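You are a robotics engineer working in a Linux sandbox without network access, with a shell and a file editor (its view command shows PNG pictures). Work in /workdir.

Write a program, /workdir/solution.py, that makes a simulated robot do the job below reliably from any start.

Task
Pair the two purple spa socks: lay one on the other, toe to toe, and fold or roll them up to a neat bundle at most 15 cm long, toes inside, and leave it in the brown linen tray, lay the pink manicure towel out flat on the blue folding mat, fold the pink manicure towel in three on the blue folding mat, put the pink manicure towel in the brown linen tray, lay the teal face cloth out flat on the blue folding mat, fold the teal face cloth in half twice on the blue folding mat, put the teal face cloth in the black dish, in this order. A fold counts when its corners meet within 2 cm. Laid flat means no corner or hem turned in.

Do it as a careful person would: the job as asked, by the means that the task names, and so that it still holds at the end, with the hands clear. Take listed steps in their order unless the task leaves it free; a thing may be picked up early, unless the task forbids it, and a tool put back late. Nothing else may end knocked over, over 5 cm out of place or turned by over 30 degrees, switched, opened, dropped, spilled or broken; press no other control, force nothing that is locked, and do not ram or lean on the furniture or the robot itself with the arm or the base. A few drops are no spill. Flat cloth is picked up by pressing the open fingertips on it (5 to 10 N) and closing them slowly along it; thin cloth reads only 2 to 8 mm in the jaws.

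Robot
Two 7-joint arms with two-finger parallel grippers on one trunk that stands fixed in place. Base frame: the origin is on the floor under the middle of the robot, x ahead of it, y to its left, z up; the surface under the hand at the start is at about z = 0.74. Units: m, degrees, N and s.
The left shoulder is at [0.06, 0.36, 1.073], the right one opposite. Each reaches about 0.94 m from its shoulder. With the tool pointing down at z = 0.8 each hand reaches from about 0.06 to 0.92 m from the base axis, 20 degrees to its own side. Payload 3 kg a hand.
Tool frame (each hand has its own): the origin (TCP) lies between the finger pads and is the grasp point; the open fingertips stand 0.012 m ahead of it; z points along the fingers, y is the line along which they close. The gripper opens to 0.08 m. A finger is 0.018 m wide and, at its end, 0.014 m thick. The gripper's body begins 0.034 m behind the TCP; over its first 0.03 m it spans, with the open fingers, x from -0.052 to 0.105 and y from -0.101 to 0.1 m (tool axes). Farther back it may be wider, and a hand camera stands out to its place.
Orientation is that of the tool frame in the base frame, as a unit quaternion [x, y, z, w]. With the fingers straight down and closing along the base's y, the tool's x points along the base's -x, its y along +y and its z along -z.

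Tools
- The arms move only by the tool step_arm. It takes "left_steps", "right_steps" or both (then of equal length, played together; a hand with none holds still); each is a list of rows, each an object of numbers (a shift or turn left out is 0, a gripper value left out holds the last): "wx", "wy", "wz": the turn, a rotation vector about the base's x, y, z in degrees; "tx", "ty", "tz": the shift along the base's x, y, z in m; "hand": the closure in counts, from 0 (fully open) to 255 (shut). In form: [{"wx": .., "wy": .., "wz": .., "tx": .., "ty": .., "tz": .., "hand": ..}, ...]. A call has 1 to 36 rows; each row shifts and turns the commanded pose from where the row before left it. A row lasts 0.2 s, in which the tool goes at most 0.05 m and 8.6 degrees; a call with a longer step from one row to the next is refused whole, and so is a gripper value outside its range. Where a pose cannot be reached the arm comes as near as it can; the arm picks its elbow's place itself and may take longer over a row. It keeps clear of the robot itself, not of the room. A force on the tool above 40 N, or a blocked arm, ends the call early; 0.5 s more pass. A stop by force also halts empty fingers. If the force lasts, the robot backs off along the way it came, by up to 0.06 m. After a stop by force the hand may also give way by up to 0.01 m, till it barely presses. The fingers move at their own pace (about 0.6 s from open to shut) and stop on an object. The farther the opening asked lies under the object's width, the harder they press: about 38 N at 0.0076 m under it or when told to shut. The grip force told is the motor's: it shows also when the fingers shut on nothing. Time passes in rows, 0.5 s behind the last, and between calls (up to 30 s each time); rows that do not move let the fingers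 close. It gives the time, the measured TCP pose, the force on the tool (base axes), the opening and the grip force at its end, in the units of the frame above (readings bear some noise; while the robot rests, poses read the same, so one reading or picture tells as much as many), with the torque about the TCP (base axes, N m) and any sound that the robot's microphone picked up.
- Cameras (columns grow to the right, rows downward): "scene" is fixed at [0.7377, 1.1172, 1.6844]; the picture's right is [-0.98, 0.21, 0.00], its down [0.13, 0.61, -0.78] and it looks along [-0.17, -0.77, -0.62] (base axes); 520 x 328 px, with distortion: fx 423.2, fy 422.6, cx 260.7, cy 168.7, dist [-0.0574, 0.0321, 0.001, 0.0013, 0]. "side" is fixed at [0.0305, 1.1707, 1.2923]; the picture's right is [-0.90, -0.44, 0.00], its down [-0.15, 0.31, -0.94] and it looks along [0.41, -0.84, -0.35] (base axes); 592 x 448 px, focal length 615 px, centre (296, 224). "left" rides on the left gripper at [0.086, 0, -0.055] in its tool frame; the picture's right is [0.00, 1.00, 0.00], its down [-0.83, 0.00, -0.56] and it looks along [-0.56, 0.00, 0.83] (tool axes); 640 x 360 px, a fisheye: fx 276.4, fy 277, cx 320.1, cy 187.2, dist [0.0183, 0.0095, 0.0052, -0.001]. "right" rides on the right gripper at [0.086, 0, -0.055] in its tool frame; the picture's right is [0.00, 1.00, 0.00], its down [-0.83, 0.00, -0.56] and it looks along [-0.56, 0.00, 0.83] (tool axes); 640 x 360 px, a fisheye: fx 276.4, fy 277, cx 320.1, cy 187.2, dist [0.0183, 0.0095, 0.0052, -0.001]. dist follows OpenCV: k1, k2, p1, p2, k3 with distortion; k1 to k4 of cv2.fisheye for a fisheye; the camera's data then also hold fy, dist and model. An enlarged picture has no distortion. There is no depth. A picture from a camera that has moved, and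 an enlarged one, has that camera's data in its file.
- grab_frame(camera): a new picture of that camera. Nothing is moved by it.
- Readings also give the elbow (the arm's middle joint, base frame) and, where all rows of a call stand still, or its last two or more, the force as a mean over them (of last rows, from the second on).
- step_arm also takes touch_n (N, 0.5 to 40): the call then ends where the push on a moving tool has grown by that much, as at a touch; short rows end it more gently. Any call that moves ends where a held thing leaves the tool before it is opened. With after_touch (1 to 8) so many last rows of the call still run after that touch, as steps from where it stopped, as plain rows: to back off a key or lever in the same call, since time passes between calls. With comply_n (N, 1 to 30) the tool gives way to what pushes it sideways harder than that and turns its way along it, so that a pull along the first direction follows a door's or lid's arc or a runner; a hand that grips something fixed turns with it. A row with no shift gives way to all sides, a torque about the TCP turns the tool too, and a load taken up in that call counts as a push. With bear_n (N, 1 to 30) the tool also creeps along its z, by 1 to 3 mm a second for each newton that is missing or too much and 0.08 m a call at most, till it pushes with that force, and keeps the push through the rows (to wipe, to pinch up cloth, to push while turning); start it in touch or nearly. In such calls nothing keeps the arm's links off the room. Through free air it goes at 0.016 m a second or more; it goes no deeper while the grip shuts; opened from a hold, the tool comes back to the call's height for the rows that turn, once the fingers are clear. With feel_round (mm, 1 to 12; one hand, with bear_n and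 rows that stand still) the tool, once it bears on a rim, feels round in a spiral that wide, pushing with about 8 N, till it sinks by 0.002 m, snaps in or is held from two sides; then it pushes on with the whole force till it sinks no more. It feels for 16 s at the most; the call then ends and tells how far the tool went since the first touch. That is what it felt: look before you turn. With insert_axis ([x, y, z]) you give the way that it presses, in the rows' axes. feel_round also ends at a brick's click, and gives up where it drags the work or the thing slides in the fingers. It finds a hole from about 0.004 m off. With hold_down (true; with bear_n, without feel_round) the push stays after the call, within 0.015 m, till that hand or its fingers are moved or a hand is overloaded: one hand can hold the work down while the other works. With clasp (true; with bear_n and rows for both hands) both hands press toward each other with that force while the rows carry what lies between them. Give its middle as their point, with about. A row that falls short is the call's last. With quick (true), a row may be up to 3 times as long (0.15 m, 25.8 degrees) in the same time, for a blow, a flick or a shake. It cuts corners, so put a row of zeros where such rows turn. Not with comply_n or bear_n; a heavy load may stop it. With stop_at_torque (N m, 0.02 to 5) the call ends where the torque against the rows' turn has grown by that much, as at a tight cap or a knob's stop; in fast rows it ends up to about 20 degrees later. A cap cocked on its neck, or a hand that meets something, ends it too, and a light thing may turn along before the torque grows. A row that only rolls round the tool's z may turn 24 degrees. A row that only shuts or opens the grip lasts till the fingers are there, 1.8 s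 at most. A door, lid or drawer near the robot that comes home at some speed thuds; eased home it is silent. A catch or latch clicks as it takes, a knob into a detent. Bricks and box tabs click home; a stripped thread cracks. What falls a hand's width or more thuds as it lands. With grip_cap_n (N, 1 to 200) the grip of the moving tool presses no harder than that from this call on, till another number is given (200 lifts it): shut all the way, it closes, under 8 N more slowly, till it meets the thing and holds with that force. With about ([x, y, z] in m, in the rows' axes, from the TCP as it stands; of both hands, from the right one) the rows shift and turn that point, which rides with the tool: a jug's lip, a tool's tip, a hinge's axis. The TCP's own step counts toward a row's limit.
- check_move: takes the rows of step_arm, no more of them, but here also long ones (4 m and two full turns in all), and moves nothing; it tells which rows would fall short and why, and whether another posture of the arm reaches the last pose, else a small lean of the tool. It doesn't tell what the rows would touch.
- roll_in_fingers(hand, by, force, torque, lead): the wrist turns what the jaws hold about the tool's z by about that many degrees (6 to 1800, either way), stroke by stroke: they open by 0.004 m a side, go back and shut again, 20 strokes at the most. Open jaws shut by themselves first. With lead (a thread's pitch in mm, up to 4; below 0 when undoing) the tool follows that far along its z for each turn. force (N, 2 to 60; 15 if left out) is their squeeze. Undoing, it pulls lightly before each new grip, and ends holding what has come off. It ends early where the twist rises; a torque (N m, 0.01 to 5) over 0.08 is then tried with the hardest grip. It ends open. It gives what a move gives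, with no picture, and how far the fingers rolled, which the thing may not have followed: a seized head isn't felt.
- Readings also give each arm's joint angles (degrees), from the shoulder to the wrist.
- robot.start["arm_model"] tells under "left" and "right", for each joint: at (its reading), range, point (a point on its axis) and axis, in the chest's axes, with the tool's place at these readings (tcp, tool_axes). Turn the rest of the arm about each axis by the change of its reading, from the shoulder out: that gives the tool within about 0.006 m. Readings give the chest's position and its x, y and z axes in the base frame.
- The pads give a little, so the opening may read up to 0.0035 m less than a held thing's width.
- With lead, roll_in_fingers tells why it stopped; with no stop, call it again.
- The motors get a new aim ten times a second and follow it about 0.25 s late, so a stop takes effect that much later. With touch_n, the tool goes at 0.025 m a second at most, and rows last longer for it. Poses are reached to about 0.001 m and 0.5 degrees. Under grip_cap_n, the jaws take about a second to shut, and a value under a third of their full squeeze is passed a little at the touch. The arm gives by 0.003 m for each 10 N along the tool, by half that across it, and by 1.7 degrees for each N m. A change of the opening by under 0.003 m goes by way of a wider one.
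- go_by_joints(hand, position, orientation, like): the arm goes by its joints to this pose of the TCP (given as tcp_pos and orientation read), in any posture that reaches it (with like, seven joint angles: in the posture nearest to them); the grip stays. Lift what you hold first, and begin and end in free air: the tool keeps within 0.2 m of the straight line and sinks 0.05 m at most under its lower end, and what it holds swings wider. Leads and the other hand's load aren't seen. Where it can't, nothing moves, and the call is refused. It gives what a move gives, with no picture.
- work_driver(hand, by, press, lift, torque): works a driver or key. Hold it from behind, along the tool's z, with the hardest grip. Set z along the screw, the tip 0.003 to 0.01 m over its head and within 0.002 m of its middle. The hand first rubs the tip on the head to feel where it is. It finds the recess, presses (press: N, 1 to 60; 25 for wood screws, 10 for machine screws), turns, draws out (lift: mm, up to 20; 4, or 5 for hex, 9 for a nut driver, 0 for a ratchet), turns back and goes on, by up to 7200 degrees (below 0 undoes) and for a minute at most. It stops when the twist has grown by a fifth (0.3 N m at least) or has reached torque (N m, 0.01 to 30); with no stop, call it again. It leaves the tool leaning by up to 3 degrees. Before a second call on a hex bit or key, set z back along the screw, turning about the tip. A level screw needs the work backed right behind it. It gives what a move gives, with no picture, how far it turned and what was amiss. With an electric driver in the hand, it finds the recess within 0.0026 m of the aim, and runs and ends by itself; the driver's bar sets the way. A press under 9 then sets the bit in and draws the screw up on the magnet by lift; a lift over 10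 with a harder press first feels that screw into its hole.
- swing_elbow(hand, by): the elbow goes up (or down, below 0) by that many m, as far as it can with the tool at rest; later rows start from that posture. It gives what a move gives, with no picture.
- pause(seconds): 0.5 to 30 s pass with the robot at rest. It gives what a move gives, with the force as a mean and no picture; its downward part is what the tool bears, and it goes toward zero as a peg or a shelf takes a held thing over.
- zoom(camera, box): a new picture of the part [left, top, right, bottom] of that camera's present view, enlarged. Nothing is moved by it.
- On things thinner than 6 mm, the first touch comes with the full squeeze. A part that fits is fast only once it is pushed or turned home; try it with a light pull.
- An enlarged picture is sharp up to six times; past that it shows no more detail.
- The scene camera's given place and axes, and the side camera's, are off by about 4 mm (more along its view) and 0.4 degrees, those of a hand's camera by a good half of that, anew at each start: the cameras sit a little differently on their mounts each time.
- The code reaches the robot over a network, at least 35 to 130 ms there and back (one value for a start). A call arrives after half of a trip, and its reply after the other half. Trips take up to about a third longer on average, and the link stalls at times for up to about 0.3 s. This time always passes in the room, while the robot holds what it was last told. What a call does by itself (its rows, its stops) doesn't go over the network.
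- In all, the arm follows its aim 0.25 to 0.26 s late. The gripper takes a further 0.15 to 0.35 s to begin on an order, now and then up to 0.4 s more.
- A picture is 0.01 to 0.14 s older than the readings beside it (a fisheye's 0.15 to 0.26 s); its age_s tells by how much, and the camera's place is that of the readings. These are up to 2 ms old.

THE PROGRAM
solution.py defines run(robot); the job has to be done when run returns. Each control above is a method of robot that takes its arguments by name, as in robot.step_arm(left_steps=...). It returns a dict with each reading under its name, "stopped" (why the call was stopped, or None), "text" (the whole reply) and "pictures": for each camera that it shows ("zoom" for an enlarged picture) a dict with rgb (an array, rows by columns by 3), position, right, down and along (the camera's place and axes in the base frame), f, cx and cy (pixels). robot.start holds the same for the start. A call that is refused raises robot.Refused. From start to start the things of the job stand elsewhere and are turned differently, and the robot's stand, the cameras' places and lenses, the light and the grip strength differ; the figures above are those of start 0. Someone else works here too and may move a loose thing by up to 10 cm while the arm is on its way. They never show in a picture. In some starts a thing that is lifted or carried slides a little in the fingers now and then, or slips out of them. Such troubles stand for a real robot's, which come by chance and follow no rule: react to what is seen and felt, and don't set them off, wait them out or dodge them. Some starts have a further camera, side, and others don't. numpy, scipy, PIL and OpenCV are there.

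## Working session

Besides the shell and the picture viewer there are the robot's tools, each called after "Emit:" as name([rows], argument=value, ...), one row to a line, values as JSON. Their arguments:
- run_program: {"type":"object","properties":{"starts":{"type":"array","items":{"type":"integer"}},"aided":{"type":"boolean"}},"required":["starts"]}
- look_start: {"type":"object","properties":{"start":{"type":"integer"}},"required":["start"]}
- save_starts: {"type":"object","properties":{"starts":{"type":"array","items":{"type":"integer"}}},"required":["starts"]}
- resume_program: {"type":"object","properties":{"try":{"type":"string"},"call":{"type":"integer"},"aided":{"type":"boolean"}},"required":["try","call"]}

Start 0 reads:
clock: 0.0
left_tcp_pos: [0.519, 0.1846, 1.0701]
left_orientation: [0.001, 1.0, 0.0, 0.0]
left_wrist_force: [-0.8, -0.7, 0.1]
left_wrist_torque: [0.01, -0.01, 0.01]
left_opening: 0.0797
left_grip_force: 0.1
left_joint angles: [15.7, -9.5, 5.1, 129.5, 1.0, 59.9, 20.1]
left_elbow: [0.0856, 0.3439, 1.401]
right_tcp_pos: [0.5592, -0.2726, 0.9951]
right_orientation: [0.0, 1.0, 0.0, 0.0]
right_wrist_force: [0.2, 0.8, 0.2]
right_wrist_torque: [-0.03, 0.0, -0.01]
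right_opening: 0.0799
right_grip_force: 0.0
right_joint angles: [5.6, -1.5, 4.4, 132.3, 0.1, 49.1, 9.9]
right_elbow: [0.1304, -0.3481, 1.3916]
chest position: [-0.0001, -0.0, 1.0729]
chest axes: [[1.0, -0.0004, 0.0], [0.0004, 1.0, 0.0], [0.0, 0.0, 1.0]]
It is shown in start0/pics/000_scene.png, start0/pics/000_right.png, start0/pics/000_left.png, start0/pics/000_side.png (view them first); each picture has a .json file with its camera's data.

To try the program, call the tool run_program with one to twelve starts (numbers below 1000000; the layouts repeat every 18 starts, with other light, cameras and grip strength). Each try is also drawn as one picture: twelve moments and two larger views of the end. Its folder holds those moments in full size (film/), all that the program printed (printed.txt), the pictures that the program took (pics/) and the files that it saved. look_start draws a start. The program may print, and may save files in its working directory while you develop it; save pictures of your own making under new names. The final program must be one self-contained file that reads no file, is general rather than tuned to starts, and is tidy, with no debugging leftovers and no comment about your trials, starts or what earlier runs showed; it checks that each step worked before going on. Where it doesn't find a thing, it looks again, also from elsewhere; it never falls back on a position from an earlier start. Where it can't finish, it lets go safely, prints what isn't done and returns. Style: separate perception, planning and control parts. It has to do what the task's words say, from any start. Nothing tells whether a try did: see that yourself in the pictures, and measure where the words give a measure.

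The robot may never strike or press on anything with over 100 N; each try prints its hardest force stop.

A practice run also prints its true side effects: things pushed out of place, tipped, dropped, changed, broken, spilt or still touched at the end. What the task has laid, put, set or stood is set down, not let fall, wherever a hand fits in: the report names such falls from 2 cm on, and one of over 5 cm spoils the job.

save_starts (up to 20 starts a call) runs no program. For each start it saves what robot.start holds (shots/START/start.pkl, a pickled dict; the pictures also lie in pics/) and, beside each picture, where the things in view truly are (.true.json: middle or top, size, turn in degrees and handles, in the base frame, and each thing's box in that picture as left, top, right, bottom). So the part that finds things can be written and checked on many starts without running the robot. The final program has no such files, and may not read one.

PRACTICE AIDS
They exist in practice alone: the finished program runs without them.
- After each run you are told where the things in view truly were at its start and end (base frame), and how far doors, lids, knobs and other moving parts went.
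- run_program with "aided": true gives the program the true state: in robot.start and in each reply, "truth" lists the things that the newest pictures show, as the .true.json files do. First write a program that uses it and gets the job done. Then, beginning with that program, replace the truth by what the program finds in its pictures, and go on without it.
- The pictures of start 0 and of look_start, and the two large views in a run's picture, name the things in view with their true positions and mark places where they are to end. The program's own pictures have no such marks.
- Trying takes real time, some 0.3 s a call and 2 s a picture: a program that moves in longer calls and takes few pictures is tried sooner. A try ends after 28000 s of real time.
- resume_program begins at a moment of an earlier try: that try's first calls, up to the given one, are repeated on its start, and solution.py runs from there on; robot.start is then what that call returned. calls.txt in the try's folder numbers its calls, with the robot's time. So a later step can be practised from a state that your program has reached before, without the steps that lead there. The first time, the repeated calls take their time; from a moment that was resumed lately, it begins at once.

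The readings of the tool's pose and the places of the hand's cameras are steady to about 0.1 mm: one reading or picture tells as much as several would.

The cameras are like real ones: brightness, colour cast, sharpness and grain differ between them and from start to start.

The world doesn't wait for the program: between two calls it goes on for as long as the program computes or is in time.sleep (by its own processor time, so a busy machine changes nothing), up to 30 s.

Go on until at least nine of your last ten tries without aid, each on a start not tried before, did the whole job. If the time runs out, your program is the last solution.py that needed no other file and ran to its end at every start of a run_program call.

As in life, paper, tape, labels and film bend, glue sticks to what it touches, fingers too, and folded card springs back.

```bash
cd /workdir; ls -laR . | head -60; nproc; free -g; python3 -c "import numpy, scipy, cv2, PIL; print(numpy.__version__, scipy.__version__, cv2.__version__, PIL.__version__)"; python3 --version; pip list 2>/dev/null
```

```text
.:
total 16
drwxr-xr-x  4 agent agent 4096 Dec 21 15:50 .
drwxr-xr-x 22 root  root  4096 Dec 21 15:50 ..
drwxr-xr-x  2 agent agent 4096 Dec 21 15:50 pics
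drwxr-xr-x  3 agent agent 4096 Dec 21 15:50 start0

./pics:
total 8
drwxr-xr-x 2 agent agent 4096 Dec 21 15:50 .
drwxr-xr-x 4 agent agent 4096 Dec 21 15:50 ..

./start0:
total 12
drwxr-xr-x 3 agent agent 4096 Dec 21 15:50 .
drwxr-xr-x 4 agent agent 4096 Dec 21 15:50 ..
drwxr-xr-x 2 agent agent 4096 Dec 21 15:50 pics

./start0/pics:
total 1120
drwxr-xr-x 2 agent agent   4096 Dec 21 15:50 .
drwxr-xr-x 3 agent agent   4096 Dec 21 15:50 ..
-rw-r--r-- 1 agent agent    270 Jan  1  1970 000_left.json
-rw-r--r-- 1 agent agent 269697 Jan  1  1970 000_left.png
-rw-r--r-- 1 agent agent    269 Jan  1  1970 000_right.json
-rw-r--r-- 1 agent agent 269610 Jan  1  1970 000_right.png
-rw-r--r-- 1 agent agent    275 Jan  1  1970 000_scene.json
-rw-r--r-- 1 agent agent 232755 Jan  1  1970 000_scene.png
-rw-r--r-- 1 agent agent    196 Jan  1  1970 000_side.json
-rw-r--r-- 1 agent agent 345295 Jan  1  1970 000_side.png
2
               total        used        free      shared  buff/cache   available
Mem:               3           0           3           0           0           3
Swap:              0           0           0
2.3.5 1.16.1 4.12.0 12.3.0
Python 3.13.15
```

View /workdir/start0/pics/000_scene.png

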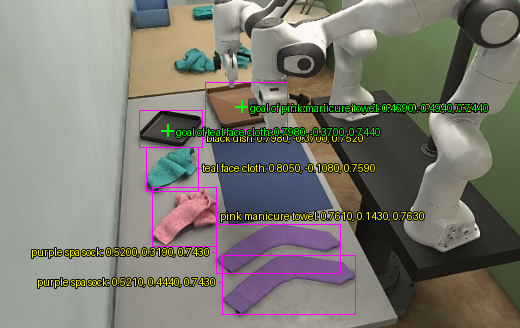

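View /workdir/start0/pics/000_right.png

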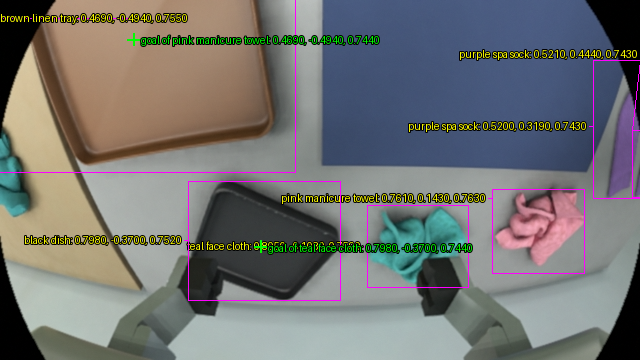

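View /workdir/start0/pics/000_left.png

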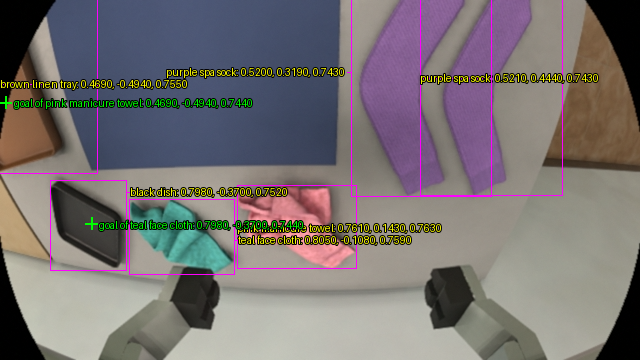

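View /workdir/start0/pics/000_side.png

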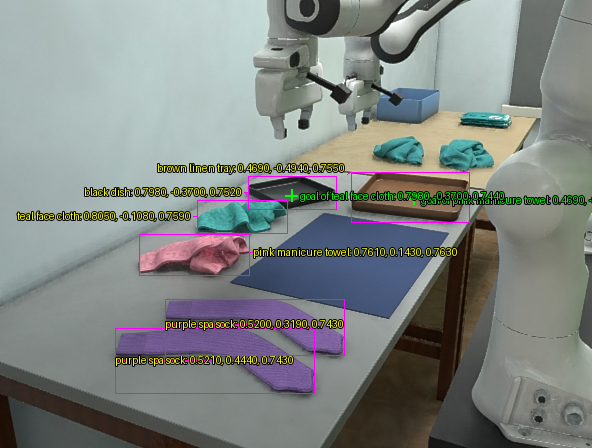

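Emit:
save_starts(starts=[0,1,2,3,4,5,6,7,8,9,10,11,12,13,14,15,16,17])

```text
shots/0: start.pkl, pics/000_scene.true.json, pics/000_right.true.json, pics/000_left.true.json, pics/000_side.true.json
shots/1: start.pkl, pics/000_scene.true.json, pics/000_right.true.json, pics/000_left.true.json, pics/000_side.true.json
shots/2: start.pkl, pics/000_scene.true.json, pics/000_right.true.json, pics/000_left.true.json, pics/000_side.true.json
shots/3: start.pkl, pics/000_scene.true.json, pics/000_right.true.json, pics/000_left.true.json, pics/000_side.true.json
shots/4: start.pkl, pics/000_scene.true.json, pics/000_right.true.json, pics/000_left.true.json, pics/000_side.true.json
shots/5: start.pkl, pics/000_scene.true.json, pics/000_right.true.json, pics/000_left.true.json, pics/000_side.true.json
shots/6: start.pkl, pics/000_scene.true.json, pics/000_right.true.json, pics/000_left.true.json, pics/000_side.true.json
shots/7: start.pkl, pics/000_scene.true.json, pics/000_right.true.json, pics/000_left.true.json, pics/000_side.true.json
shots/8: start.pkl, pics/000_scene.true.json, pics/000_right.true.json, pics/000_left.true.json, pics/000_side.true.json
shots/9: start.pkl, pics/000_scene.true.json, pics/000_right.true.json, pics/000_left.true.json, pics/000_side.true.json
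shots/10: start.pkl, pics/000_scene.true.json, pics/000_right.true.json, pics/000_left.true.json, pics/000_side.true.json
shots/11: start.pkl, pics/000_scene.true.json, pics/000_right.true.json, pics/000_left.true.json, pics/000_side.true.json
shots/12: start.pkl, pics/000_scene.true.json, pics/000_right.true.json, pics/000_left.true.json, pics/000_side.true.json
shots/13: start.pkl, pics/000_scene.true.json, pics/000_right.true.json, pics/000_left.true.json, pics/000_side.true.json
shots/14: start.pkl, pics/000_scene.true.json, pics/000_right.true.json, pics/000_left.true.json, pics/000_side.true.json
shots/15: start.pkl, pics/000_scene.true.json, pics/000_right.true.json, pics/000_left.true.json, pics/000_side.true.json
shots/16: start.pkl, pics/000_scene.true.json, pics/000_right.true.json, pics/000_left.true.json, pics/000_side.true.json
shots/17: start.pkl, pics/000_scene.true.json, pics/000_right.true.json, pics/000_left.true.json, pics/000_side.true.json
```

```bash
cd /workdir; cat start0/pics/*.json
```

```text
{"position": [0.4333, 0.1847, 1.1231], "right": [0.0004, 1.0, 0.0004], "down": [0.8276, -0.0006, 0.5614], "along": [0.5614, 0.0002, -0.8276], "f": 276.4, "cx": 320.1, "cy": 187.2, "fy": 277.0, "dist": [0.0183, 0.0095, 0.0052, -0.001], "model": "fisheye", "age_s": 0.167}{"position": [0.4735, -0.2716, 1.0489], "right": [-0.0005, 1.0, -0.0], "down": [0.8274, 0.0004, 0.5617], "along": [0.5617, 0.0002, -0.8274], "f": 276.4, "cx": 320.1, "cy": 187.2, "fy": 277.0, "dist": [0.0183, 0.0095, 0.0052, -0.001], "model": "fisheye", "age_s": 0.234}{"position": [0.7377, 1.1172, 1.6844], "right": [-0.9767, 0.2148, 0.0], "down": [0.1332, 0.6054, -0.7847], "along": [-0.1686, -0.7664, -0.6199], "f": 423.2, "cx": 260.7, "cy": 168.7, "fy": 422.6, "dist": [-0.0574, 0.0321, 0.001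, 0.0013, 0], "model": "radial", "age_s": 0.047}{"position": [0.0305, 1.1707, 1.2923], "right": [-0.8983, -0.4395, 0.0], "down": [-0.153, 0.3128, -0.9374], "along": [0.412, -0.842, -0.3482], "f": 615.4, "cx": 296.0, "cy": 224.0, "age_s": 0.032}
```

```bash
cd /workdir; ls shots/0 shots/0/pics; cat shots/0/pics/000_scene.true.json; echo; python3 -c "
import pickle
d=pickle.load(open('shots/0/start.pkl','rb'))
for k,v in d.items():
    if k=='pictures':
        for c,p in v.items(): print(c,{a:(b.shape if a=='rgb' else b) for a,b in p.items()})
    else: print(k,':',v)
"
```

```text
shots/0:
pics
start.pkl

shots/0/pics:
000_left.json
000_left.png
000_left.true.json
000_right.json
000_right.png
000_right.true.json
000_scene.json
000_scene.png
000_scene.true.json
000_side.json
000_side.png
000_side.true.json
{"time_s": 0.0, "things": [{"name": "brown linen tray", "top": [0.469, -0.494, 0.744], "size": [0.274, 0.304], "yaw": 6.0}, {"name": "purple spa sock", "centre": [0.521, 0.444, 0.743], "corners": [[0.362, 0.427, 0.746], [0.708, 0.47, 0.743], [0.67, 0.528, 0.747], [0.347, 0.481, 0.745]], "top_z": 0.752, "box": [222, 255, 355, 314]}, {"name": "purple spa sock", "centre": [0.52, 0.319, 0.743], "corners": [[0.36, 0.31, 0.745], [0.707, 0.335, 0.743], [0.673, 0.395, 0.747], [0.348, 0.365, 0.745]], "top_z": 0.752, "box": [216, 224, 340, 273]}, {"name": "pink manicure towel", "centre": [0.761, 0.143, 0.763], "corners": [[0.702, 0.048, 0.75], [0.88, 0.208, 0.752], [0.844, 0.254, 0.743], [0.69, 0.196, 0.746]], "top_z": 0.807, "box": [152, 187, 216, 246]}, {"name": "blue folding mat", "top": [0.48, -0.03, 0.743], "size": [0.48, 0.34], "yaw": -90.0}, {"name": "teal face cloth", "centre": [0.805, -0.108, 0.759], "corners": [[0.799, -0.193, 0.744], [0.894, -0.038, 0.764], [0.861, -0.001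, 0.756], [0.718, -0.184, 0.753]], "top_z": 0.792, "box": [146, 147, 198, 191]}, {"name": "black dish", "top": [0.798, -0.37, 0.744], "size": [0.184, 0.184], "yaw": 60.0}, {"name": "brown linen tray", "centre": [0.469, -0.494, 0.755], "size": [0.29, 0.32, 0.03], "yaw": 6.0, "tilt": 0, "foot_top_z": [0.74, 0.77], "box": [205, 82, 287, 129]}, {"name": "black dish", "centre": [0.798, -0.37, 0.752], "size": [0.2, 0.2, 0.025], "yaw": 60.0, "tilt": 0, "foot_top_z": [0.74, 0.765], "box": [139, 110, 202, 147]}]}
stopped : None
text : clock: 0.0
left_tcp_pos: [0.519, 0.1846, 1.0701]
left_orientation: [0.001, 1.0, 0.0, 0.0]
left_wrist_force: [-0.8, -0.7, 0.1]
left_wrist_torque: [0.01, -0.01, 0.01]
left_opening: 0.0797
left_grip_force: 0.1
left_joint angles: [15.7, -9.5, 5.1, 129.5, 1.0, 59.9, 20.1]
left_elbow: [0.0856, 0.3439, 1.401]
right_tcp_pos: [0.5592, -0.2726, 0.9951]
right_orientation: [0.0, 1.0, 0.0, 0.0]
right_wrist_force: [0.2, 0.8, 0.2]
right_wrist_torque: [-0.03, 0.0, -0.01]
right_opening: 0.0799
right_grip_force: 0.0
right_joint angles: [5.6, -1.5, 4.4, 132.3, 0.1, 49.1, 9.9]
right_elbow: [0.1304, -0.3481, 1.3916]
chest position: [-0.0001, -0.0, 1.0729]
chest axes: [[1.0, -0.0004, 0.0], [0.0004, 1.0, 0.0], [0.0, 0.0, 1.0]]
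clock : 0.0
left_tcp_pos : [0.519, 0.1846, 1.0701]
left_orientation : [0.001, 1.0, 0.0, 0.0]
left_wrist_force : [-0.8, -0.7, 0.1]
left_wrist_torque : [0.01, -0.01, 0.01]
left_opening : 0.0797
left_grip_force : 0.1
left_joint angles : [15.7, -9.5, 5.1, 129.5, 1.0, 59.9, 20.1]
left_elbow : [0.0856, 0.3439, 1.401]
right_tcp_pos : [0.5592, -0.2726, 0.9951]
right_orientation : [0.0, 1.0, 0.0, 0.0]
right_wrist_force : [0.2, 0.8, 0.2]
right_wrist_torque : [-0.03, 0.0, -0.01]
right_opening : 0.0799
right_grip_force : 0.0
right_joint angles : [5.6, -1.5, 4.4, 132.3, 0.1, 49.1, 9.9]
right_elbow : [0.1304, -0.3481, 1.3916]
chest position : [-0.0001, -0.0, 1.0729]
chest axes : [[1.0, -0.0004, 0.0], [0.0004, 1.0, 0.0], [0.0, 0.0, 1.0]]
scene {'position': array([0.7377, 1.1172, 1.6844]), 'right': array([-0.9767,  0.2148,  0.    ]), 'down': array([ 0.1332,  0.6054, -0.7847]), 'along': array([-0.1686, -0.7664, -0.6199]), 'f': 423.2, 'cx': 260.7, 'cy': 168.7, 'fy': 422.6, 'dist': array([-0.0574,  0.0321,  0.001 ,  0.0013,  0.    ]), 'model': 'radial', 'age_s': 0.047, 'rgb': (328, 520, 3)}
right {'position': array([ 0.4735, -0.2716,  1.0489]), 'right': array([-5.e-04,  1.e+00, -0.e+00]), 'down': array([8.274e-01, 4.000e-04, 5.617e-01]), 'along': array([ 5.617e-01,  2.000e-04, -8.274e-01]), 'f': 276.4, 'cx': 320.1, 'cy': 187.2, 'fy': 277.0, 'dist': array([ 0.0183,  0.0095,  0.0052, -0.001 ]), 'model': 'fisheye', 'age_s': 0.234, 'rgb': (360, 640, 3)}
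left {'position': array([0.4333, 0.1847, 1.1231]), 'right': array([4.e-04, 1.e+00, 4.e-04]), 'down': array([ 8.276e-01, -6.000e-04,  5.614e-01]), 'along': array([ 5.614e-01,  2.000e-04, -8.276e-01]), 'f': 276.4, 'cx': 320.1, 'cy': 187.2, 'fy': 277.0, 'dist': array([ 0.0183,  0.0095,  0.0052, -0.001 ]), 'model': 'fisheye', 'age_s': 0.167, 'rgb': (360, 640, 3)}
side {'position': array([0.0305, 1.1707, 1.2923]), 'right': array([-0.8983, -0.4395,  0.    ]), 'down': array([-0.153 ,  0.3128, -0.9374]), 'along': array([ 0.412 , -0.842 , -0.3482]), 'f': 615.4, 'cx': 296.0, 'cy': 224.0, 'age_s': 0.032, 'rgb': (448, 592, 3)}
arm_model : {'left': {'at': [15.66, -9.48, 5.06, 129.53, 0.95, 59.94, 20.1], 'range': [[-164.0, 164.0], [-99.0, 99.0], [-164.0, 164.0], [6.0, 174.0], [-164.0, 164.0], [-33.0, 179.0], [-209.0, 119.0]], 'point': [[0.06, 0.36, 0.0], [0.06, 0.36, 0.0], [0.0099, 0.374, 0.3117], [0.086, 0.3452, 0.3252], [0.4362, 0.2151, 0.2041], [0.4362, 0.2151, 0.2041], [0.5188, 0.1847, 0.097]], 'axis': [[0.0, 0.0, -1.0], [0.2699, 0.9629, 0.0], [0.1585, -0.0444, -0.9864], [0.3526, 0.9357, 0.0145], [-0.8122, 0.2983, 0.5014], [0.3448, 0.9387, 0.0001], [0.0004, -0.0003, 1.0]], 'slides': [False, False, False, False, False, False, False], 'tcp': [0.5187, 0.1848, -0.003], 'tool_axes': [[-1.0, 0.0013, 0.0004], [0.0013, 1.0, 0.0003], [-0.0004, 0.0003, -1.0]]}, 'right': {'at': [5.56, -1.47, 4.41, 132.34, 0.15, 49.12, 9.89], 'range': [[-164.0, 164.0], [-99.0, 99.0], [-164.0, 164.0], [6.0, 174.0], [-164.0, 164.0], [-33.0, 179.0], [-209.0, 119.0]], 'point': [[0.06, -0.36, 0.0], [0.06, -0.36, 0.0], [0.052, -0.3608, 0.3159], [0.1332, -0.3465, 0.318], [0.4724, -0.2873, 0.1291], [0.4724, -0.2873, 0.1291], [0.5591, -0.2722, 0.022]], 'axis': [[0.0, 0.0, 1.0], [-0.0969, 0.9953, 0.0], [-0.0255, -0.0025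, 0.9997], [-0.1731, 0.9849, -0.002], [0.7449, 0.1296, -0.6545], [-0.1714, 0.9852, 0.0], [-0.0001, 0.0, -1.0]], 'slides': [False, False, False, False, False, False, False], 'tcp': [0.5591, -0.2722, -0.078], 'tool_axes': [[-1.0, 0.0004, 0.0001], [0.0004, 1.0, 0.0], [-0.0001, 0.0, -1.0]]}}
```

```bash
cd /workdir; mkdir -p v; python3 -c "
import pickle,numpy as np,cv2
ims=[]
for s in range(18):
    d=pickle.load(open(f'shots/{s}/start.pkl','rb'))
    print(s,list(d['pictures']),d['pictures']['scene']['rgb'].shape,d['pictures']['scene']['position'],d['left_tcp_pos'],d['right_tcp_pos'],d['chest position'])
    im=cv2.resize(d['pictures']['scene']['rgb'],(520,328)).copy()
    cv2.putText(im,str(s),(5,20),0,0.7,(255,255,0),2)
    ims.append(im)
for k in range(2):
    a=np.vstack([np.hstack(ims[k*9+i*3:k*9+i*3+3]) for i in range(3)])
    cv2.imwrite(f'v/scenes{k}.png',a[...,::-1])
"
```

```text
0 ['scene', 'right', 'left', 'side'] (328, 520, 3) [0.7377 1.1172 1.6844] [0.519, 0.1846, 1.0701] [0.5592, -0.2726, 0.9951] [-0.0001, -0.0, 1.0729]
1 ['scene', 'right', 'left', 'side'] (328, 520, 3) [0.7296 0.5653 1.7726] [0.5341, 0.2851, 1.0452] [0.6156, -0.2858, 1.0382] [-0.0002, 0.0001, 1.0728]
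2 ['scene', 'right', 'left', 'side'] (328, 520, 3) [ 0.6665 -0.6975  1.7465] [0.5495, 0.323, 1.0279] [0.4896, -0.1539, 1.0378] [0.0003, -0.0001, 1.0731]
3 ['scene', 'right', 'left', 'side'] (328, 520, 3) [0.484  0.6996 2.0685] [0.5027, 0.1563, 1.0796] [0.4929, -0.3735, 0.9882] [-0.0003, -0.0, 1.0728]
4 ['scene', 'right', 'left', 'side'] (328, 520, 3) [ 0.3971 -0.9543  1.4853] [0.5333, 0.227, 1.0889] [0.4863, -0.2389, 1.0861] [0.0, 0.0, 1.0731]
5 ['scene', 'right', 'left', 'side'] (328, 520, 3) [ 0.5871 -0.7883  1.7012] [0.6137, 0.2937, 1.0129] [0.4589, -0.2464, 1.0599] [-0.0001, 0.0003, 1.0731]
6 ['scene', 'right', 'left', 'side'] (328, 520, 3) [0.6726 0.7639 1.5917] [0.5007, 0.2083, 1.0659] [0.5563, -0.1941, 1.0195] [0.0001, 0.0, 1.0731]
7 ['scene', 'right', 'left', 'side'] (328, 520, 3) [0.4622 0.5762 1.8082] [0.5101, 0.2581, 1.0179] [0.6141, -0.2696, 1.0461] [0.0001, 0.0, 1.0729]
8 ['scene', 'right', 'left', 'side'] (328, 520, 3) [0.6149 0.9491 1.9414] [0.4704, 0.2409, 1.0638] [0.5324, -0.1818, 1.0342] [-0.0001, 0.0, 1.0731]
9 ['scene', 'right', 'left', 'side'] (328, 520, 3) [ 0.4134 -0.9197  1.5307] [0.5008, 0.2001, 1.0604] [0.4887, -0.1885, 1.073] [0.0001, -0.0001, 1.0728]
10 ['scene', 'right', 'left', 'side'] (328, 520, 3) [ 0.1189 -0.8942  1.4795] [0.5205, 0.2541, 1.0327] [0.5138, -0.2087, 1.0916] [-0.0001, 0.0001, 1.0729]
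11 ['scene', 'right', 'left', 'side'] (328, 520, 3) [0.4011 1.0627 1.7399] [0.5016, 0.2364, 1.0608] [0.4902, -0.1953, 1.0028] [0.0001, -0.0001, 1.0733]
12 ['scene', 'right', 'left', 'side'] (328, 520, 3) [0.8128 1.1881 2.1773] [0.4965, 0.2004, 1.0499] [0.5299, -0.3545, 1.0079] [0.0, 0.0, 1.0729]
13 ['scene', 'right', 'left', 'side'] (328, 520, 3) [ 0.61   -0.9177  1.7014] [0.6507, 0.2171, 0.9937] [0.5186, -0.2643, 1.0015] [0.0001, 0.0002, 1.073]
14 ['scene', 'right', 'left', 'side'] (328, 520, 3) [0.6187 1.0919 1.736 ] [0.6051, 0.2172, 1.0138] [0.5028, -0.2743, 1.0766] [-0.0, 0.0001, 1.073]
15 ['scene', 'right', 'left', 'side'] (328, 520, 3) [ 0.1832 -1.2531  1.6511] [0.6002, 0.1448, 0.9938] [0.5053, -0.3087, 1.065] [-0.0, -0.0001, 1.0731]
16 ['scene', 'right', 'left', 'side'] (328, 520, 3) [0.8328 0.8898 1.8847] [0.6472, 0.1718, 1.0692] [0.5775, -0.3494, 1.0896] [0.0, 0.0001, 1.0731]
17 ['scene', 'right', 'left', 'side'] (328, 520, 3) [ 0.6522 -1.1259  1.902 ] [0.5654, 0.1931, 1.0636] [0.4945, -0.2785, 0.991] [0.0001, 0.0, 1.0731]
```

View /workdir/v/scenes0.png

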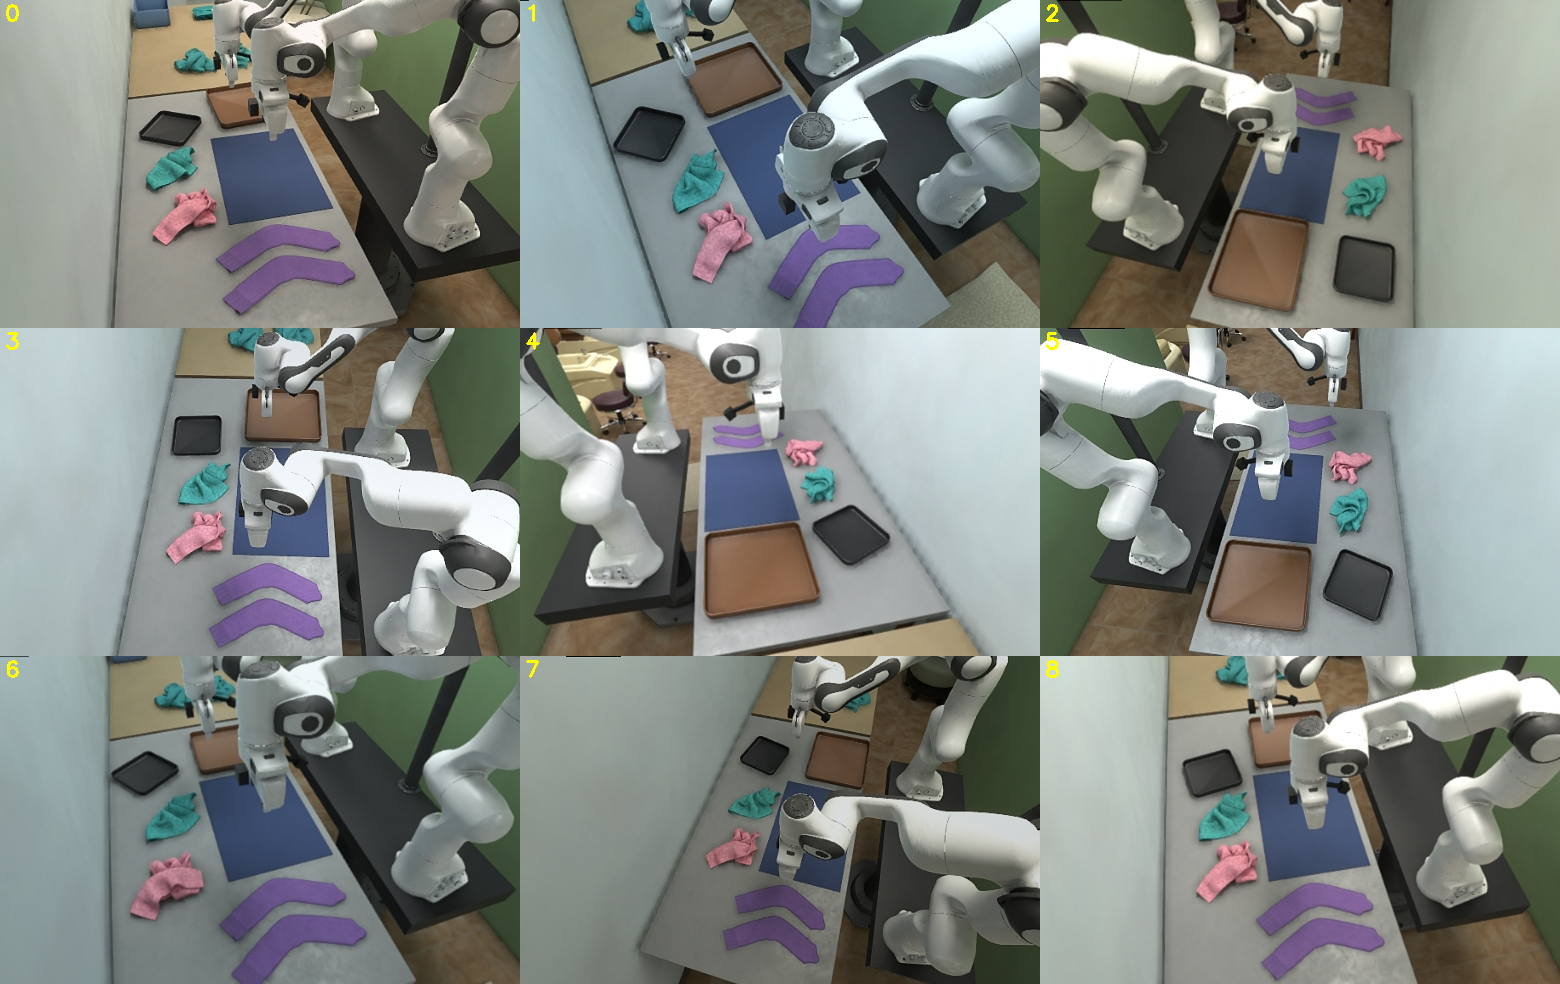

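View /workdir/v/scenes1.png

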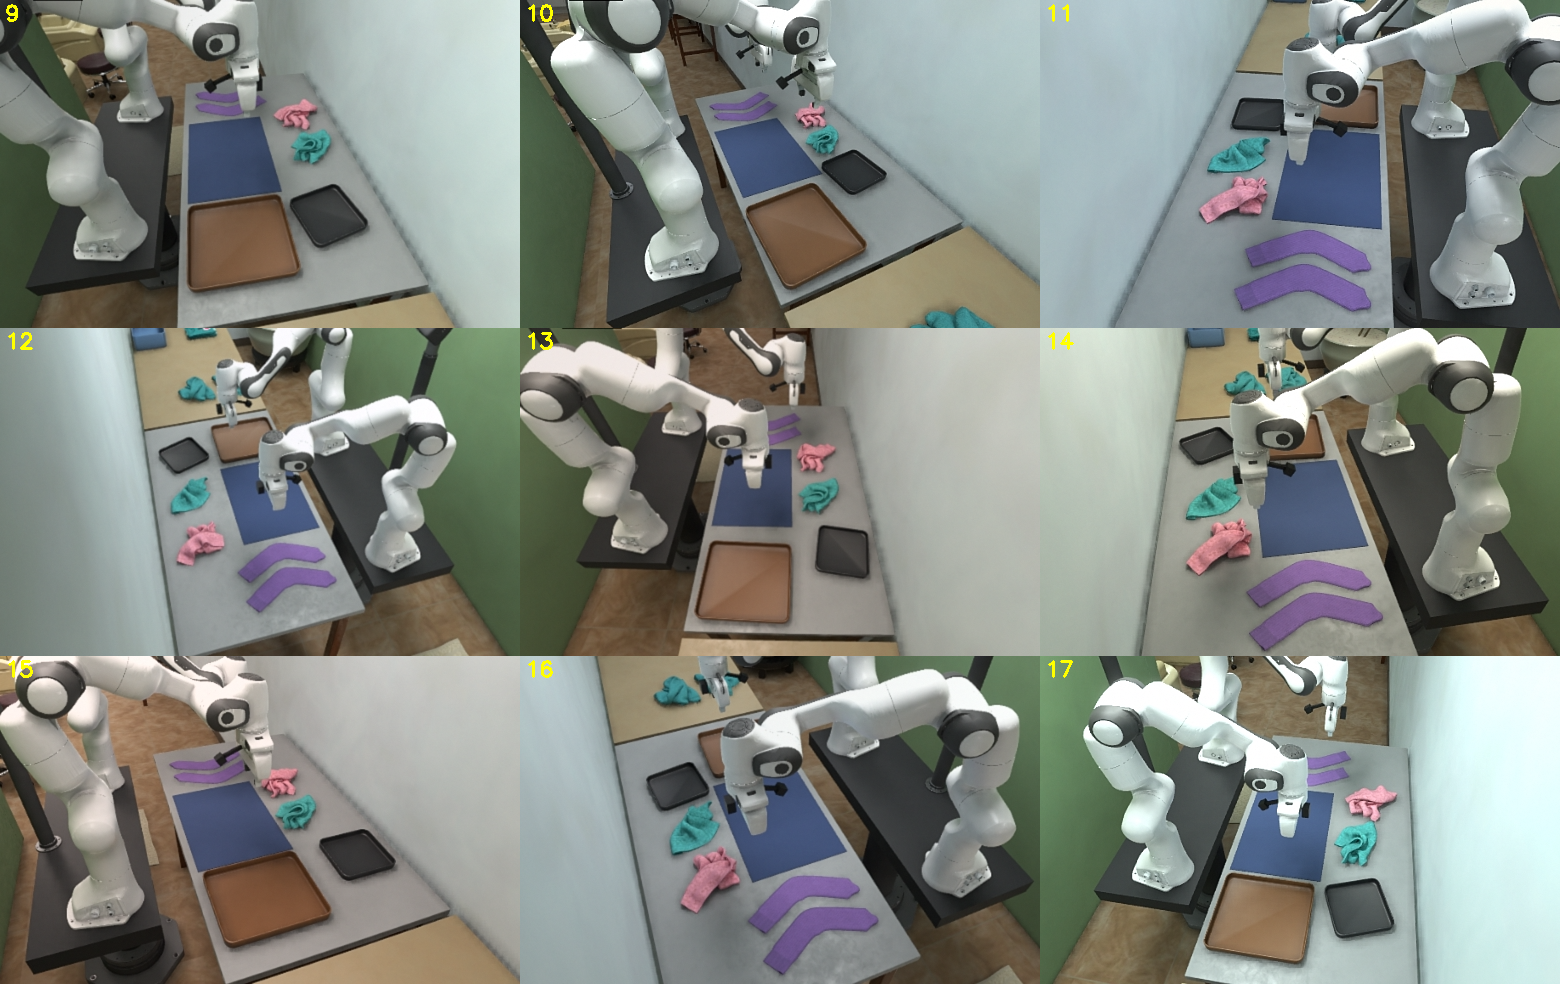

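```bash
cd /workdir; python3 -c "
import json,glob,numpy as np
for s in range(18):
    seen={}
    for f in sorted(glob.glob(f'shots/{s}/pics/*.true.json')):
        for t in json.load(open(f))['things']:
            k=(t['name'],'top' in t,tuple(t.get('centre',t.get('top'))))
            seen[k]=t
    print('---',s)
    for k,t in sorted(seen.items()):
        if 'top' in t and 'mat' not in t['name']: continue
        print(' ',t['name'][:14],t.get('centre',t.get('top')),t.get('size',''),t.get('yaw',''),t.get('corners','') if 'sock' in t['name'] else '',t.get('top_z',''))
"
```

```text
--- 0
  black dish [0.798, -0.37, 0.752] [0.2, 0.2, 0.025] 60.0  
  blue folding m [0.48, -0.03, 0.743] [0.48, 0.34] -90.0  
  brown linen tr [0.469, -0.494, 0.755] [0.29, 0.32, 0.03] 6.0  
  pink manicure  [0.761, 0.143, 0.763]    0.807
  purple spa soc [0.52, 0.319, 0.743]   [[0.36, 0.31, 0.745], [0.707, 0.335, 0.743], [0.673, 0.395, 0.747], [0.348, 0.365, 0.745]] 0.752
  purple spa soc [0.521, 0.444, 0.743]   [[0.362, 0.427, 0.746], [0.708, 0.47, 0.743], [0.67, 0.528, 0.747], [0.347, 0.481, 0.745]] 0.752
  teal face clot [0.805, -0.108, 0.759]    0.792
--- 1
  black dish [0.79, -0.332, 0.752] [0.2, 0.2, 0.025] 136.0  
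  blue folding m [0.43, -0.03, 0.743] [0.48, 0.34] -90.0  
  brown linen tr [0.425, -0.445, 0.755] [0.29, 0.32, 0.03] -90.0  
  pink manicure  [0.711, 0.144, 0.763]    0.807
  purple spa soc [0.469, 0.319, 0.743]   [[0.309, 0.311, 0.745], [0.657, 0.335, 0.743], [0.622, 0.395, 0.747], [0.298, 0.365, 0.745]] 0.752
  purple spa soc [0.471, 0.444, 0.743]   [[0.311, 0.427, 0.746], [0.658, 0.47, 0.743], [0.62, 0.528, 0.747], [0.297, 0.481, 0.745]] 0.752
  teal face clot [0.704, -0.082, 0.758]    0.795
--- 2
  blue folding m [0.48, 0.02, 0.743] [0.48, 0.34] -90.0  
  brown linen tr [0.457, -0.391, 0.755] [0.29, 0.32, 0.03] -179.0  
  pink manicure  [0.818, 0.236, 0.762]    0.793
  purple spa soc [0.519, 0.369, 0.743]   [[0.359, 0.361, 0.745], [0.707, 0.385, 0.743], [0.672, 0.445, 0.747], [0.348, 0.415, 0.745]] 0.752
  purple spa soc [0.521, 0.494, 0.743]   [[0.361, 0.477, 0.746], [0.708, 0.52, 0.743], [0.67, 0.578, 0.747], [0.347, 0.531, 0.745]] 0.752
  teal face clot [0.793, -0.073, 0.757]    0.795
--- 3
  black dish [0.782, -0.42, 0.752] [0.2, 0.2, 0.025] 93.0  
  blue folding m [0.43, -0.13, 0.743] [0.48, 0.34] -90.0  
  brown linen tr [0.425, -0.545, 0.755] [0.29, 0.32, 0.03] -90.0  
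  pink manicure  [0.711, 0.044, 0.763]    0.807
  purple spa soc [0.469, 0.219, 0.743]   [[0.309, 0.211, 0.745], [0.657, 0.235, 0.743], [0.622, 0.295, 0.747], [0.298, 0.265, 0.745]] 0.752
  purple spa soc [0.471, 0.344, 0.743]   [[0.311, 0.327, 0.746], [0.658, 0.37, 0.743], [0.62, 0.428, 0.747], [0.297, 0.381, 0.745]] 0.752
  teal face clot [0.718, -0.185, 0.757]    0.795
--- 4
  blue folding m [0.43, -0.03, 0.743] [0.48, 0.34] -90.0  
  brown linen tr [0.425, -0.445, 0.755] [0.29, 0.32, 0.03] -90.0  
  pink manicure  [0.711, 0.143, 0.763]    0.807
  purple spa soc [0.47, 0.319, 0.743]   [[0.31, 0.311, 0.745], [0.657, 0.335, 0.743], [0.623, 0.395, 0.747], [0.298, 0.365, 0.745]] 0.752
  purple spa soc [0.471, 0.444, 0.743]   [[0.312, 0.427, 0.746], [0.658, 0.47, 0.743], [0.62, 0.528, 0.747], [0.297, 0.481, 0.745]] 0.752
  teal face clot [0.725, -0.109, 0.759]    0.796
--- 5
  blue folding m [0.43, -0.03, 0.743] [0.48, 0.34] -90.0  
  brown linen tr [0.425, -0.445, 0.755] [0.29, 0.32, 0.03] -90.0  
  pink manicure  [0.711, 0.144, 0.763]    0.807
  purple spa soc [0.469, 0.319, 0.743]   [[0.309, 0.311, 0.745], [0.657, 0.335, 0.743], [0.622, 0.395, 0.747], [0.298, 0.365, 0.745]] 0.752
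  purple spa soc [0.471, 0.444, 0.743]   [[0.311, 0.427, 0.746], [0.658, 0.47, 0.743], [0.62, 0.528, 0.747], [0.297, 0.481, 0.745]] 0.752
  teal face clot [0.73, -0.114, 0.758]    0.795
--- 6
  black dish [0.792, -0.381, 0.752] [0.2, 0.2, 0.025] -144.0  
  blue folding m [0.43, -0.03, 0.743] [0.48, 0.34] -90.0  
  brown linen tr [0.425, -0.445, 0.755] [0.29, 0.32, 0.03] -90.0  
  pink manicure  [0.766, 0.172, 0.763]    0.806
  purple spa soc [0.47, 0.319, 0.743]   [[0.31, 0.311, 0.745], [0.657, 0.335, 0.743], [0.623, 0.395, 0.747], [0.298, 0.365, 0.745]] 0.752
  purple spa soc [0.471, 0.444, 0.743]   [[0.312, 0.427, 0.746], [0.658, 0.47, 0.743], [0.62, 0.528, 0.747], [0.297, 0.481, 0.745]] 0.752
  teal face clot [0.714, -0.106, 0.758]    0.797
--- 7
  black dish [0.804, -0.343, 0.752] [0.2, 0.2, 0.025] 165.0  
  blue folding m [0.48, 0.02, 0.743] [0.48, 0.34] -90.0  
  brown linen tr [0.432, -0.414, 0.755] [0.29, 0.32, 0.03] -180.0  
  pink manicure  [0.761, 0.194, 0.763]    0.807
  purple spa soc [0.519, 0.369, 0.743]   [[0.359, 0.361, 0.745], [0.707, 0.385, 0.743], [0.672, 0.445, 0.747], [0.348, 0.415, 0.745]] 0.752
  purple spa soc [0.521, 0.494, 0.743]   [[0.361, 0.477, 0.746], [0.708, 0.52, 0.743], [0.67, 0.578, 0.747], [0.347, 0.531, 0.745]] 0.752
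  teal face clot [0.754, -0.056, 0.757]    0.795
--- 8
  black dish [0.754, -0.255, 0.752] [0.2, 0.2, 0.025] 102.0  
  blue folding m [0.43, 0.02, 0.743] [0.48, 0.34] -90.0  
  brown linen tr [0.425, -0.395, 0.755] [0.29, 0.32, 0.03] -90.0  
  pink manicure  [0.712, 0.193, 0.763]    0.807
  purple spa soc [0.47, 0.369, 0.743]   [[0.31, 0.361, 0.745], [0.657, 0.385, 0.743], [0.623, 0.445, 0.747], [0.298, 0.415, 0.745]] 0.752
  purple spa soc [0.471, 0.494, 0.743]   [[0.312, 0.477, 0.746], [0.658, 0.52, 0.743], [0.62, 0.578, 0.747], [0.297, 0.531, 0.745]] 0.752
  teal face clot [0.718, -0.036, 0.757]    0.795
--- 9
  blue folding m [0.43, -0.03, 0.743] [0.48, 0.34] -90.0  
  brown linen tr [0.425, -0.445, 0.755] [0.29, 0.32, 0.03] -90.0  
  pink manicure  [0.773, 0.175, 0.762]    0.799
  purple spa soc [0.47, 0.319, 0.743]   [[0.31, 0.311, 0.745], [0.657, 0.335, 0.743], [0.623, 0.395, 0.747], [0.298, 0.365, 0.745]] 0.752
  purple spa soc [0.471, 0.444, 0.743]   [[0.312, 0.427, 0.746], [0.658, 0.47, 0.743], [0.62, 0.528, 0.747], [0.297, 0.481, 0.745]] 0.752
  teal face clot [0.775, -0.064, 0.757]    0.798
--- 10
  black dish [0.719, -0.265, 0.752] [0.2, 0.2, 0.025] 98.0  
  blue folding m [0.43, 0.02, 0.743] [0.48, 0.34] -90.0  
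  brown linen tr [0.397, -0.439, 0.755] [0.29, 0.32, 0.03] 4.0  
  pink manicure  [0.764, 0.185, 0.762]    0.799
  purple spa soc [0.47, 0.369, 0.743]   [[0.31, 0.361, 0.745], [0.657, 0.385, 0.743], [0.623, 0.445, 0.747], [0.298, 0.415, 0.745]] 0.752
  purple spa soc [0.471, 0.494, 0.743]   [[0.312, 0.477, 0.746], [0.658, 0.52, 0.743], [0.62, 0.578, 0.747], [0.297, 0.531, 0.745]] 0.752
  teal face clot [0.718, -0.036, 0.757]    0.795
--- 11
  black dish [0.744, -0.333, 0.752] [0.2, 0.2, 0.025] -88.0  
  blue folding m [0.43, -0.03, 0.743] [0.48, 0.34] -90.0  
  brown linen tr [0.425, -0.445, 0.755] [0.29, 0.32, 0.03] -90.0  
  pink manicure  [0.711, 0.144, 0.763]    0.807
  purple spa soc [0.469, 0.319, 0.743]   [[0.309, 0.311, 0.745], [0.657, 0.335, 0.743], [0.622, 0.395, 0.747], [0.298, 0.365, 0.745]] 0.752
  purple spa soc [0.471, 0.444, 0.743]   [[0.311, 0.427, 0.746], [0.658, 0.47, 0.743], [0.62, 0.528, 0.747], [0.297, 0.481, 0.745]] 0.752
  teal face clot [0.758, -0.076, 0.757]    0.796
--- 12
  black dish [0.756, -0.463, 0.752] [0.2, 0.2, 0.025] -158.0  
  blue folding m [0.43, -0.08, 0.743] [0.48, 0.34] -90.0  
  brown linen tr [0.425, -0.495, 0.755] [0.29, 0.32, 0.03] -90.0  
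  pink manicure  [0.77, 0.108, 0.763]    0.805
  purple spa soc [0.469, 0.269, 0.743]   [[0.309, 0.261, 0.745], [0.657, 0.285, 0.743], [0.622, 0.345, 0.747], [0.298, 0.315, 0.745]] 0.752
  purple spa soc [0.471, 0.394, 0.743]   [[0.311, 0.377, 0.746], [0.658, 0.42, 0.743], [0.62, 0.478, 0.747], [0.297, 0.431, 0.745]] 0.752
  teal face clot [0.763, -0.182, 0.757]    0.797
--- 13
  black dish [0.843, -0.431, 0.752] [0.2, 0.2, 0.025] -9.0  
  blue folding m [0.48, -0.08, 0.743] [0.48, 0.34] -90.0  
  brown linen tr [0.481, -0.552, 0.755] [0.29, 0.32, 0.03] -92.0  
  pink manicure  [0.761, 0.093, 0.763]    0.807
  purple spa soc [0.52, 0.269, 0.743]   [[0.359, 0.26, 0.745], [0.707, 0.285, 0.743], [0.673, 0.345, 0.747], [0.348, 0.315, 0.745]] 0.752
  purple spa soc [0.521, 0.394, 0.743]   [[0.362, 0.377, 0.746], [0.708, 0.42, 0.743], [0.67, 0.478, 0.747], [0.347, 0.431, 0.745]] 0.752
  teal face clot [0.771, -0.164, 0.757]    0.795
--- 14
  blue folding m [0.43, -0.03, 0.743] [0.48, 0.34] -90.0  
  brown linen tr [0.437, -0.453, 0.755] [0.29, 0.32, 0.03] -4.0  
  pink manicure  [0.711, 0.143, 0.763]    0.807
  purple spa soc [0.47, 0.319, 0.743]   [[0.31, 0.311, 0.745], [0.657, 0.335, 0.743], [0.623, 0.395, 0.747], [0.298, 0.365, 0.745]] 0.752
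  purple spa soc [0.471, 0.444, 0.743]   [[0.312, 0.427, 0.746], [0.658, 0.47, 0.743], [0.62, 0.528, 0.747], [0.297, 0.481, 0.745]] 0.752
  teal face clot [0.741, -0.096, 0.756]    0.795
--- 15
  blue folding m [0.48, -0.08, 0.743] [0.48, 0.34] -90.0  
  brown linen tr [0.475, -0.495, 0.755] [0.29, 0.32, 0.03] -90.0  
  pink manicure  [0.761, 0.093, 0.763]    0.807
  purple spa soc [0.52, 0.269, 0.743]   [[0.359, 0.26, 0.745], [0.707, 0.285, 0.743], [0.673, 0.345, 0.747], [0.348, 0.315, 0.745]] 0.752
  purple spa soc [0.521, 0.394, 0.743]   [[0.362, 0.377, 0.746], [0.708, 0.42, 0.743], [0.67, 0.478, 0.747], [0.347, 0.431, 0.745]] 0.752
  teal face clot [0.745, -0.145, 0.757]    0.796
--- 16
  black dish [0.778, -0.363, 0.752] [0.2, 0.2, 0.025] 98.0  
  blue folding m [0.48, -0.08, 0.743] [0.48, 0.34] -90.0  
  brown linen tr [0.475, -0.495, 0.755] [0.29, 0.32, 0.03] -90.0  
  pink manicure  [0.761, 0.093, 0.763]    0.807
  purple spa soc [0.52, 0.269, 0.743]   [[0.359, 0.26, 0.745], [0.707, 0.285, 0.743], [0.673, 0.345, 0.747], [0.348, 0.315, 0.745]] 0.752
  purple spa soc [0.521, 0.394, 0.743]   [[0.362, 0.377, 0.746], [0.708, 0.42, 0.743], [0.67, 0.478, 0.747], [0.347, 0.431, 0.745]] 0.752
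  teal face clot [0.768, -0.136, 0.757]    0.795
--- 17
  black dish [0.739, -0.41, 0.752] [0.2, 0.2, 0.025] -70.0  
  blue folding m [0.43, -0.08, 0.743] [0.48, 0.34] -90.0  
  brown linen tr [0.425, -0.495, 0.755] [0.29, 0.32, 0.03] -90.0  
  pink manicure  [0.758, 0.119, 0.761]    0.792
  purple spa soc [0.47, 0.269, 0.743]   [[0.309, 0.261, 0.745], [0.657, 0.285, 0.743], [0.623, 0.345, 0.747], [0.298, 0.315, 0.745]] 0.752
  purple spa soc [0.471, 0.394, 0.743]   [[0.312, 0.377, 0.746], [0.658, 0.42, 0.743], [0.62, 0.478, 0.747], [0.297, 0.431, 0.745]] 0.752
  teal face clot [0.72, -0.129, 0.756]    0.797
```

```bash
cd /workdir; python3 -c "
import json,glob,numpy as np
for s in range(18):
    seen={}
    for f in sorted(glob.glob(f'shots/{s}/pics/*.true.json')):
        for t in json.load(open(f))['things']:
            seen[t['name']]=t
    for n in ['pink manicure towel','teal face cloth']:
        t=seen[n]; c=np.array(t['corners'])-[*t['centre'][:2],0.74]
        print(s,n[:4],np.round(c*1000).astype(int).tolist())
print(set(t['name'] for f in glob.glob('shots/*/pics/*.true.json') for t in json.load(open(f))['things']))
"
python3 -c "
import pickle,numpy as np,cv2
ims=[]
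for s in [1,2,5,9,12,17]:
    d=pickle.load(open(f'shots/{s}/start.pkl','rb'))
    ims.append(np.hstack([d['pictures'][c]['rgb'] for c in ['right','left']]))
cv2.imwrite('v/a.png',np.vstack(ims[:4])[...,::-1])
"
```

```text
0 pink [[-59, -95, 10], [119, 65, 12], [83, 111, 3], [-71, 53, 6]]
0 teal [[-6, -85, 4], [89, 70, 24], [56, 107, 16], [-87, -76, 13]]
1 pink [[-59, -96, 10], [119, 64, 12], [83, 110, 3], [-71, 53, 6]]
1 teal [[-28, -87, 11], [101, 43, 8], [95, 93, 19], [-96, -68, 17]]
2 pink [[23, -104, 3], [121, 51, 3], [67, 100, 3], [-106, 13, 3]]
2 teal [[11, -96, 11], [74, 102, 6], [-9, 97, 3], [-70, -98, 18]]
3 pink [[-59, -96, 10], [119, 64, 12], [83, 110, 3], [-71, 53, 6]]
3 teal [[-89, -78, 27], [-3, -82, 20], [95, 95, 3], [-48, 69, 3]]
4 pink [[-59, -95, 10], [119, 65, 12], [83, 111, 3], [-71, 53, 6]]
4 teal [[8, -86, 3], [72, 76, 16], [30, 120, 8], [-75, -96, 15]]
5 pink [[-59, -96, 10], [119, 64, 12], [83, 110, 3], [-71, 53, 6]]
5 teal [[24, -93, 10], [69, 85, 7], [42, 126, 17], [-51, -110, 19]]
6 pink [[30, -98, 3], [115, 57, 9], [53, 99, 3], [-74, -85, 3]]
6 teal [[-28, -89, 9], [100, 43, 7], [97, 93, 18], [-94, -71, 22]]
7 pink [[-59, -96, 10], [119, 64, 12], [83, 110, 3], [-71, 53, 6]]
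7 teal [[-28, -90, 11], [116, 80, 8], [89, 91, 4], [-99, -65, 20]]
8 pink [[-60, -95, 10], [118, 65, 12], [82, 111, 3], [-72, 53, 6]]
8 teal [[-89, -77, 27], [-3, -81, 20], [95, 96, 3], [-48, 70, 3]]
9 pink [[-79, -76, 21], [113, 36, 10], [65, 94, 3], [-107, 30, 3]]
9 teal [[-17, -90, 13], [96, 67, 10], [85, 101, 16], [-98, -69, 18]]
10 pink [[25, -101, 3], [112, 60, 3], [58, 100, 3], [-72, -84, 17]]
10 teal [[-89, -77, 27], [-3, -81, 20], [95, 96, 3], [-48, 70, 3]]
11 pink [[-59, -96, 10], [119, 64, 12], [83, 110, 3], [-71, 53, 6]]
11 teal [[-24, -92, 5], [101, 98, 6], [71, 100, 3], [-91, -76, 23]]
12 pink [[27, -100, 3], [112, 61, 3], [53, 97, 3], [-78, -78, 3]]
12 teal [[-22, -90, 11], [101, 44, 13], [93, 94, 18], [-92, -72, 18]]
13 pink [[-59, -95, 10], [119, 65, 12], [83, 111, 3], [-71, 53, 6]]
13 teal [[-6, -94, 11], [92, 72, 8], [81, 105, 18], [-92, 13, 11]]
14 pink [[-59, -95, 10], [119, 65, 12], [83, 111, 3], [-71, 53, 6]]
14 teal [[-24, -90, 10], [102, 96, 5], [73, 102, 4], [-91, -76, 22]]
15 pink [[-59, -95, 10], [119, 65, 12], [83, 111, 3], [-71, 53, 6]]
15 teal [[-19, -92, 11], [101, 96, 5], [71, 101, 5], [-91, -76, 18]]
16 pink [[-59, -95, 10], [119, 65, 12], [83, 111, 3], [-71, 53, 6]]
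16 teal [[-89, -77, 27], [-3, -81, 20], [95, 96, 3], [-48, 70, 3]]
17 pink [[26, -104, 3], [116, 68, 13], [67, 103, 3], [-103, -1, 10]]
17 teal [[22, -97, 4], [58, 129, 3], [-39, 89, 8], [-54, -111, 25]]
{'blue folding mat', 'black dish', 'purple spa sock', 'teal face cloth', 'pink manicure towel', 'brown linen tray'}
```

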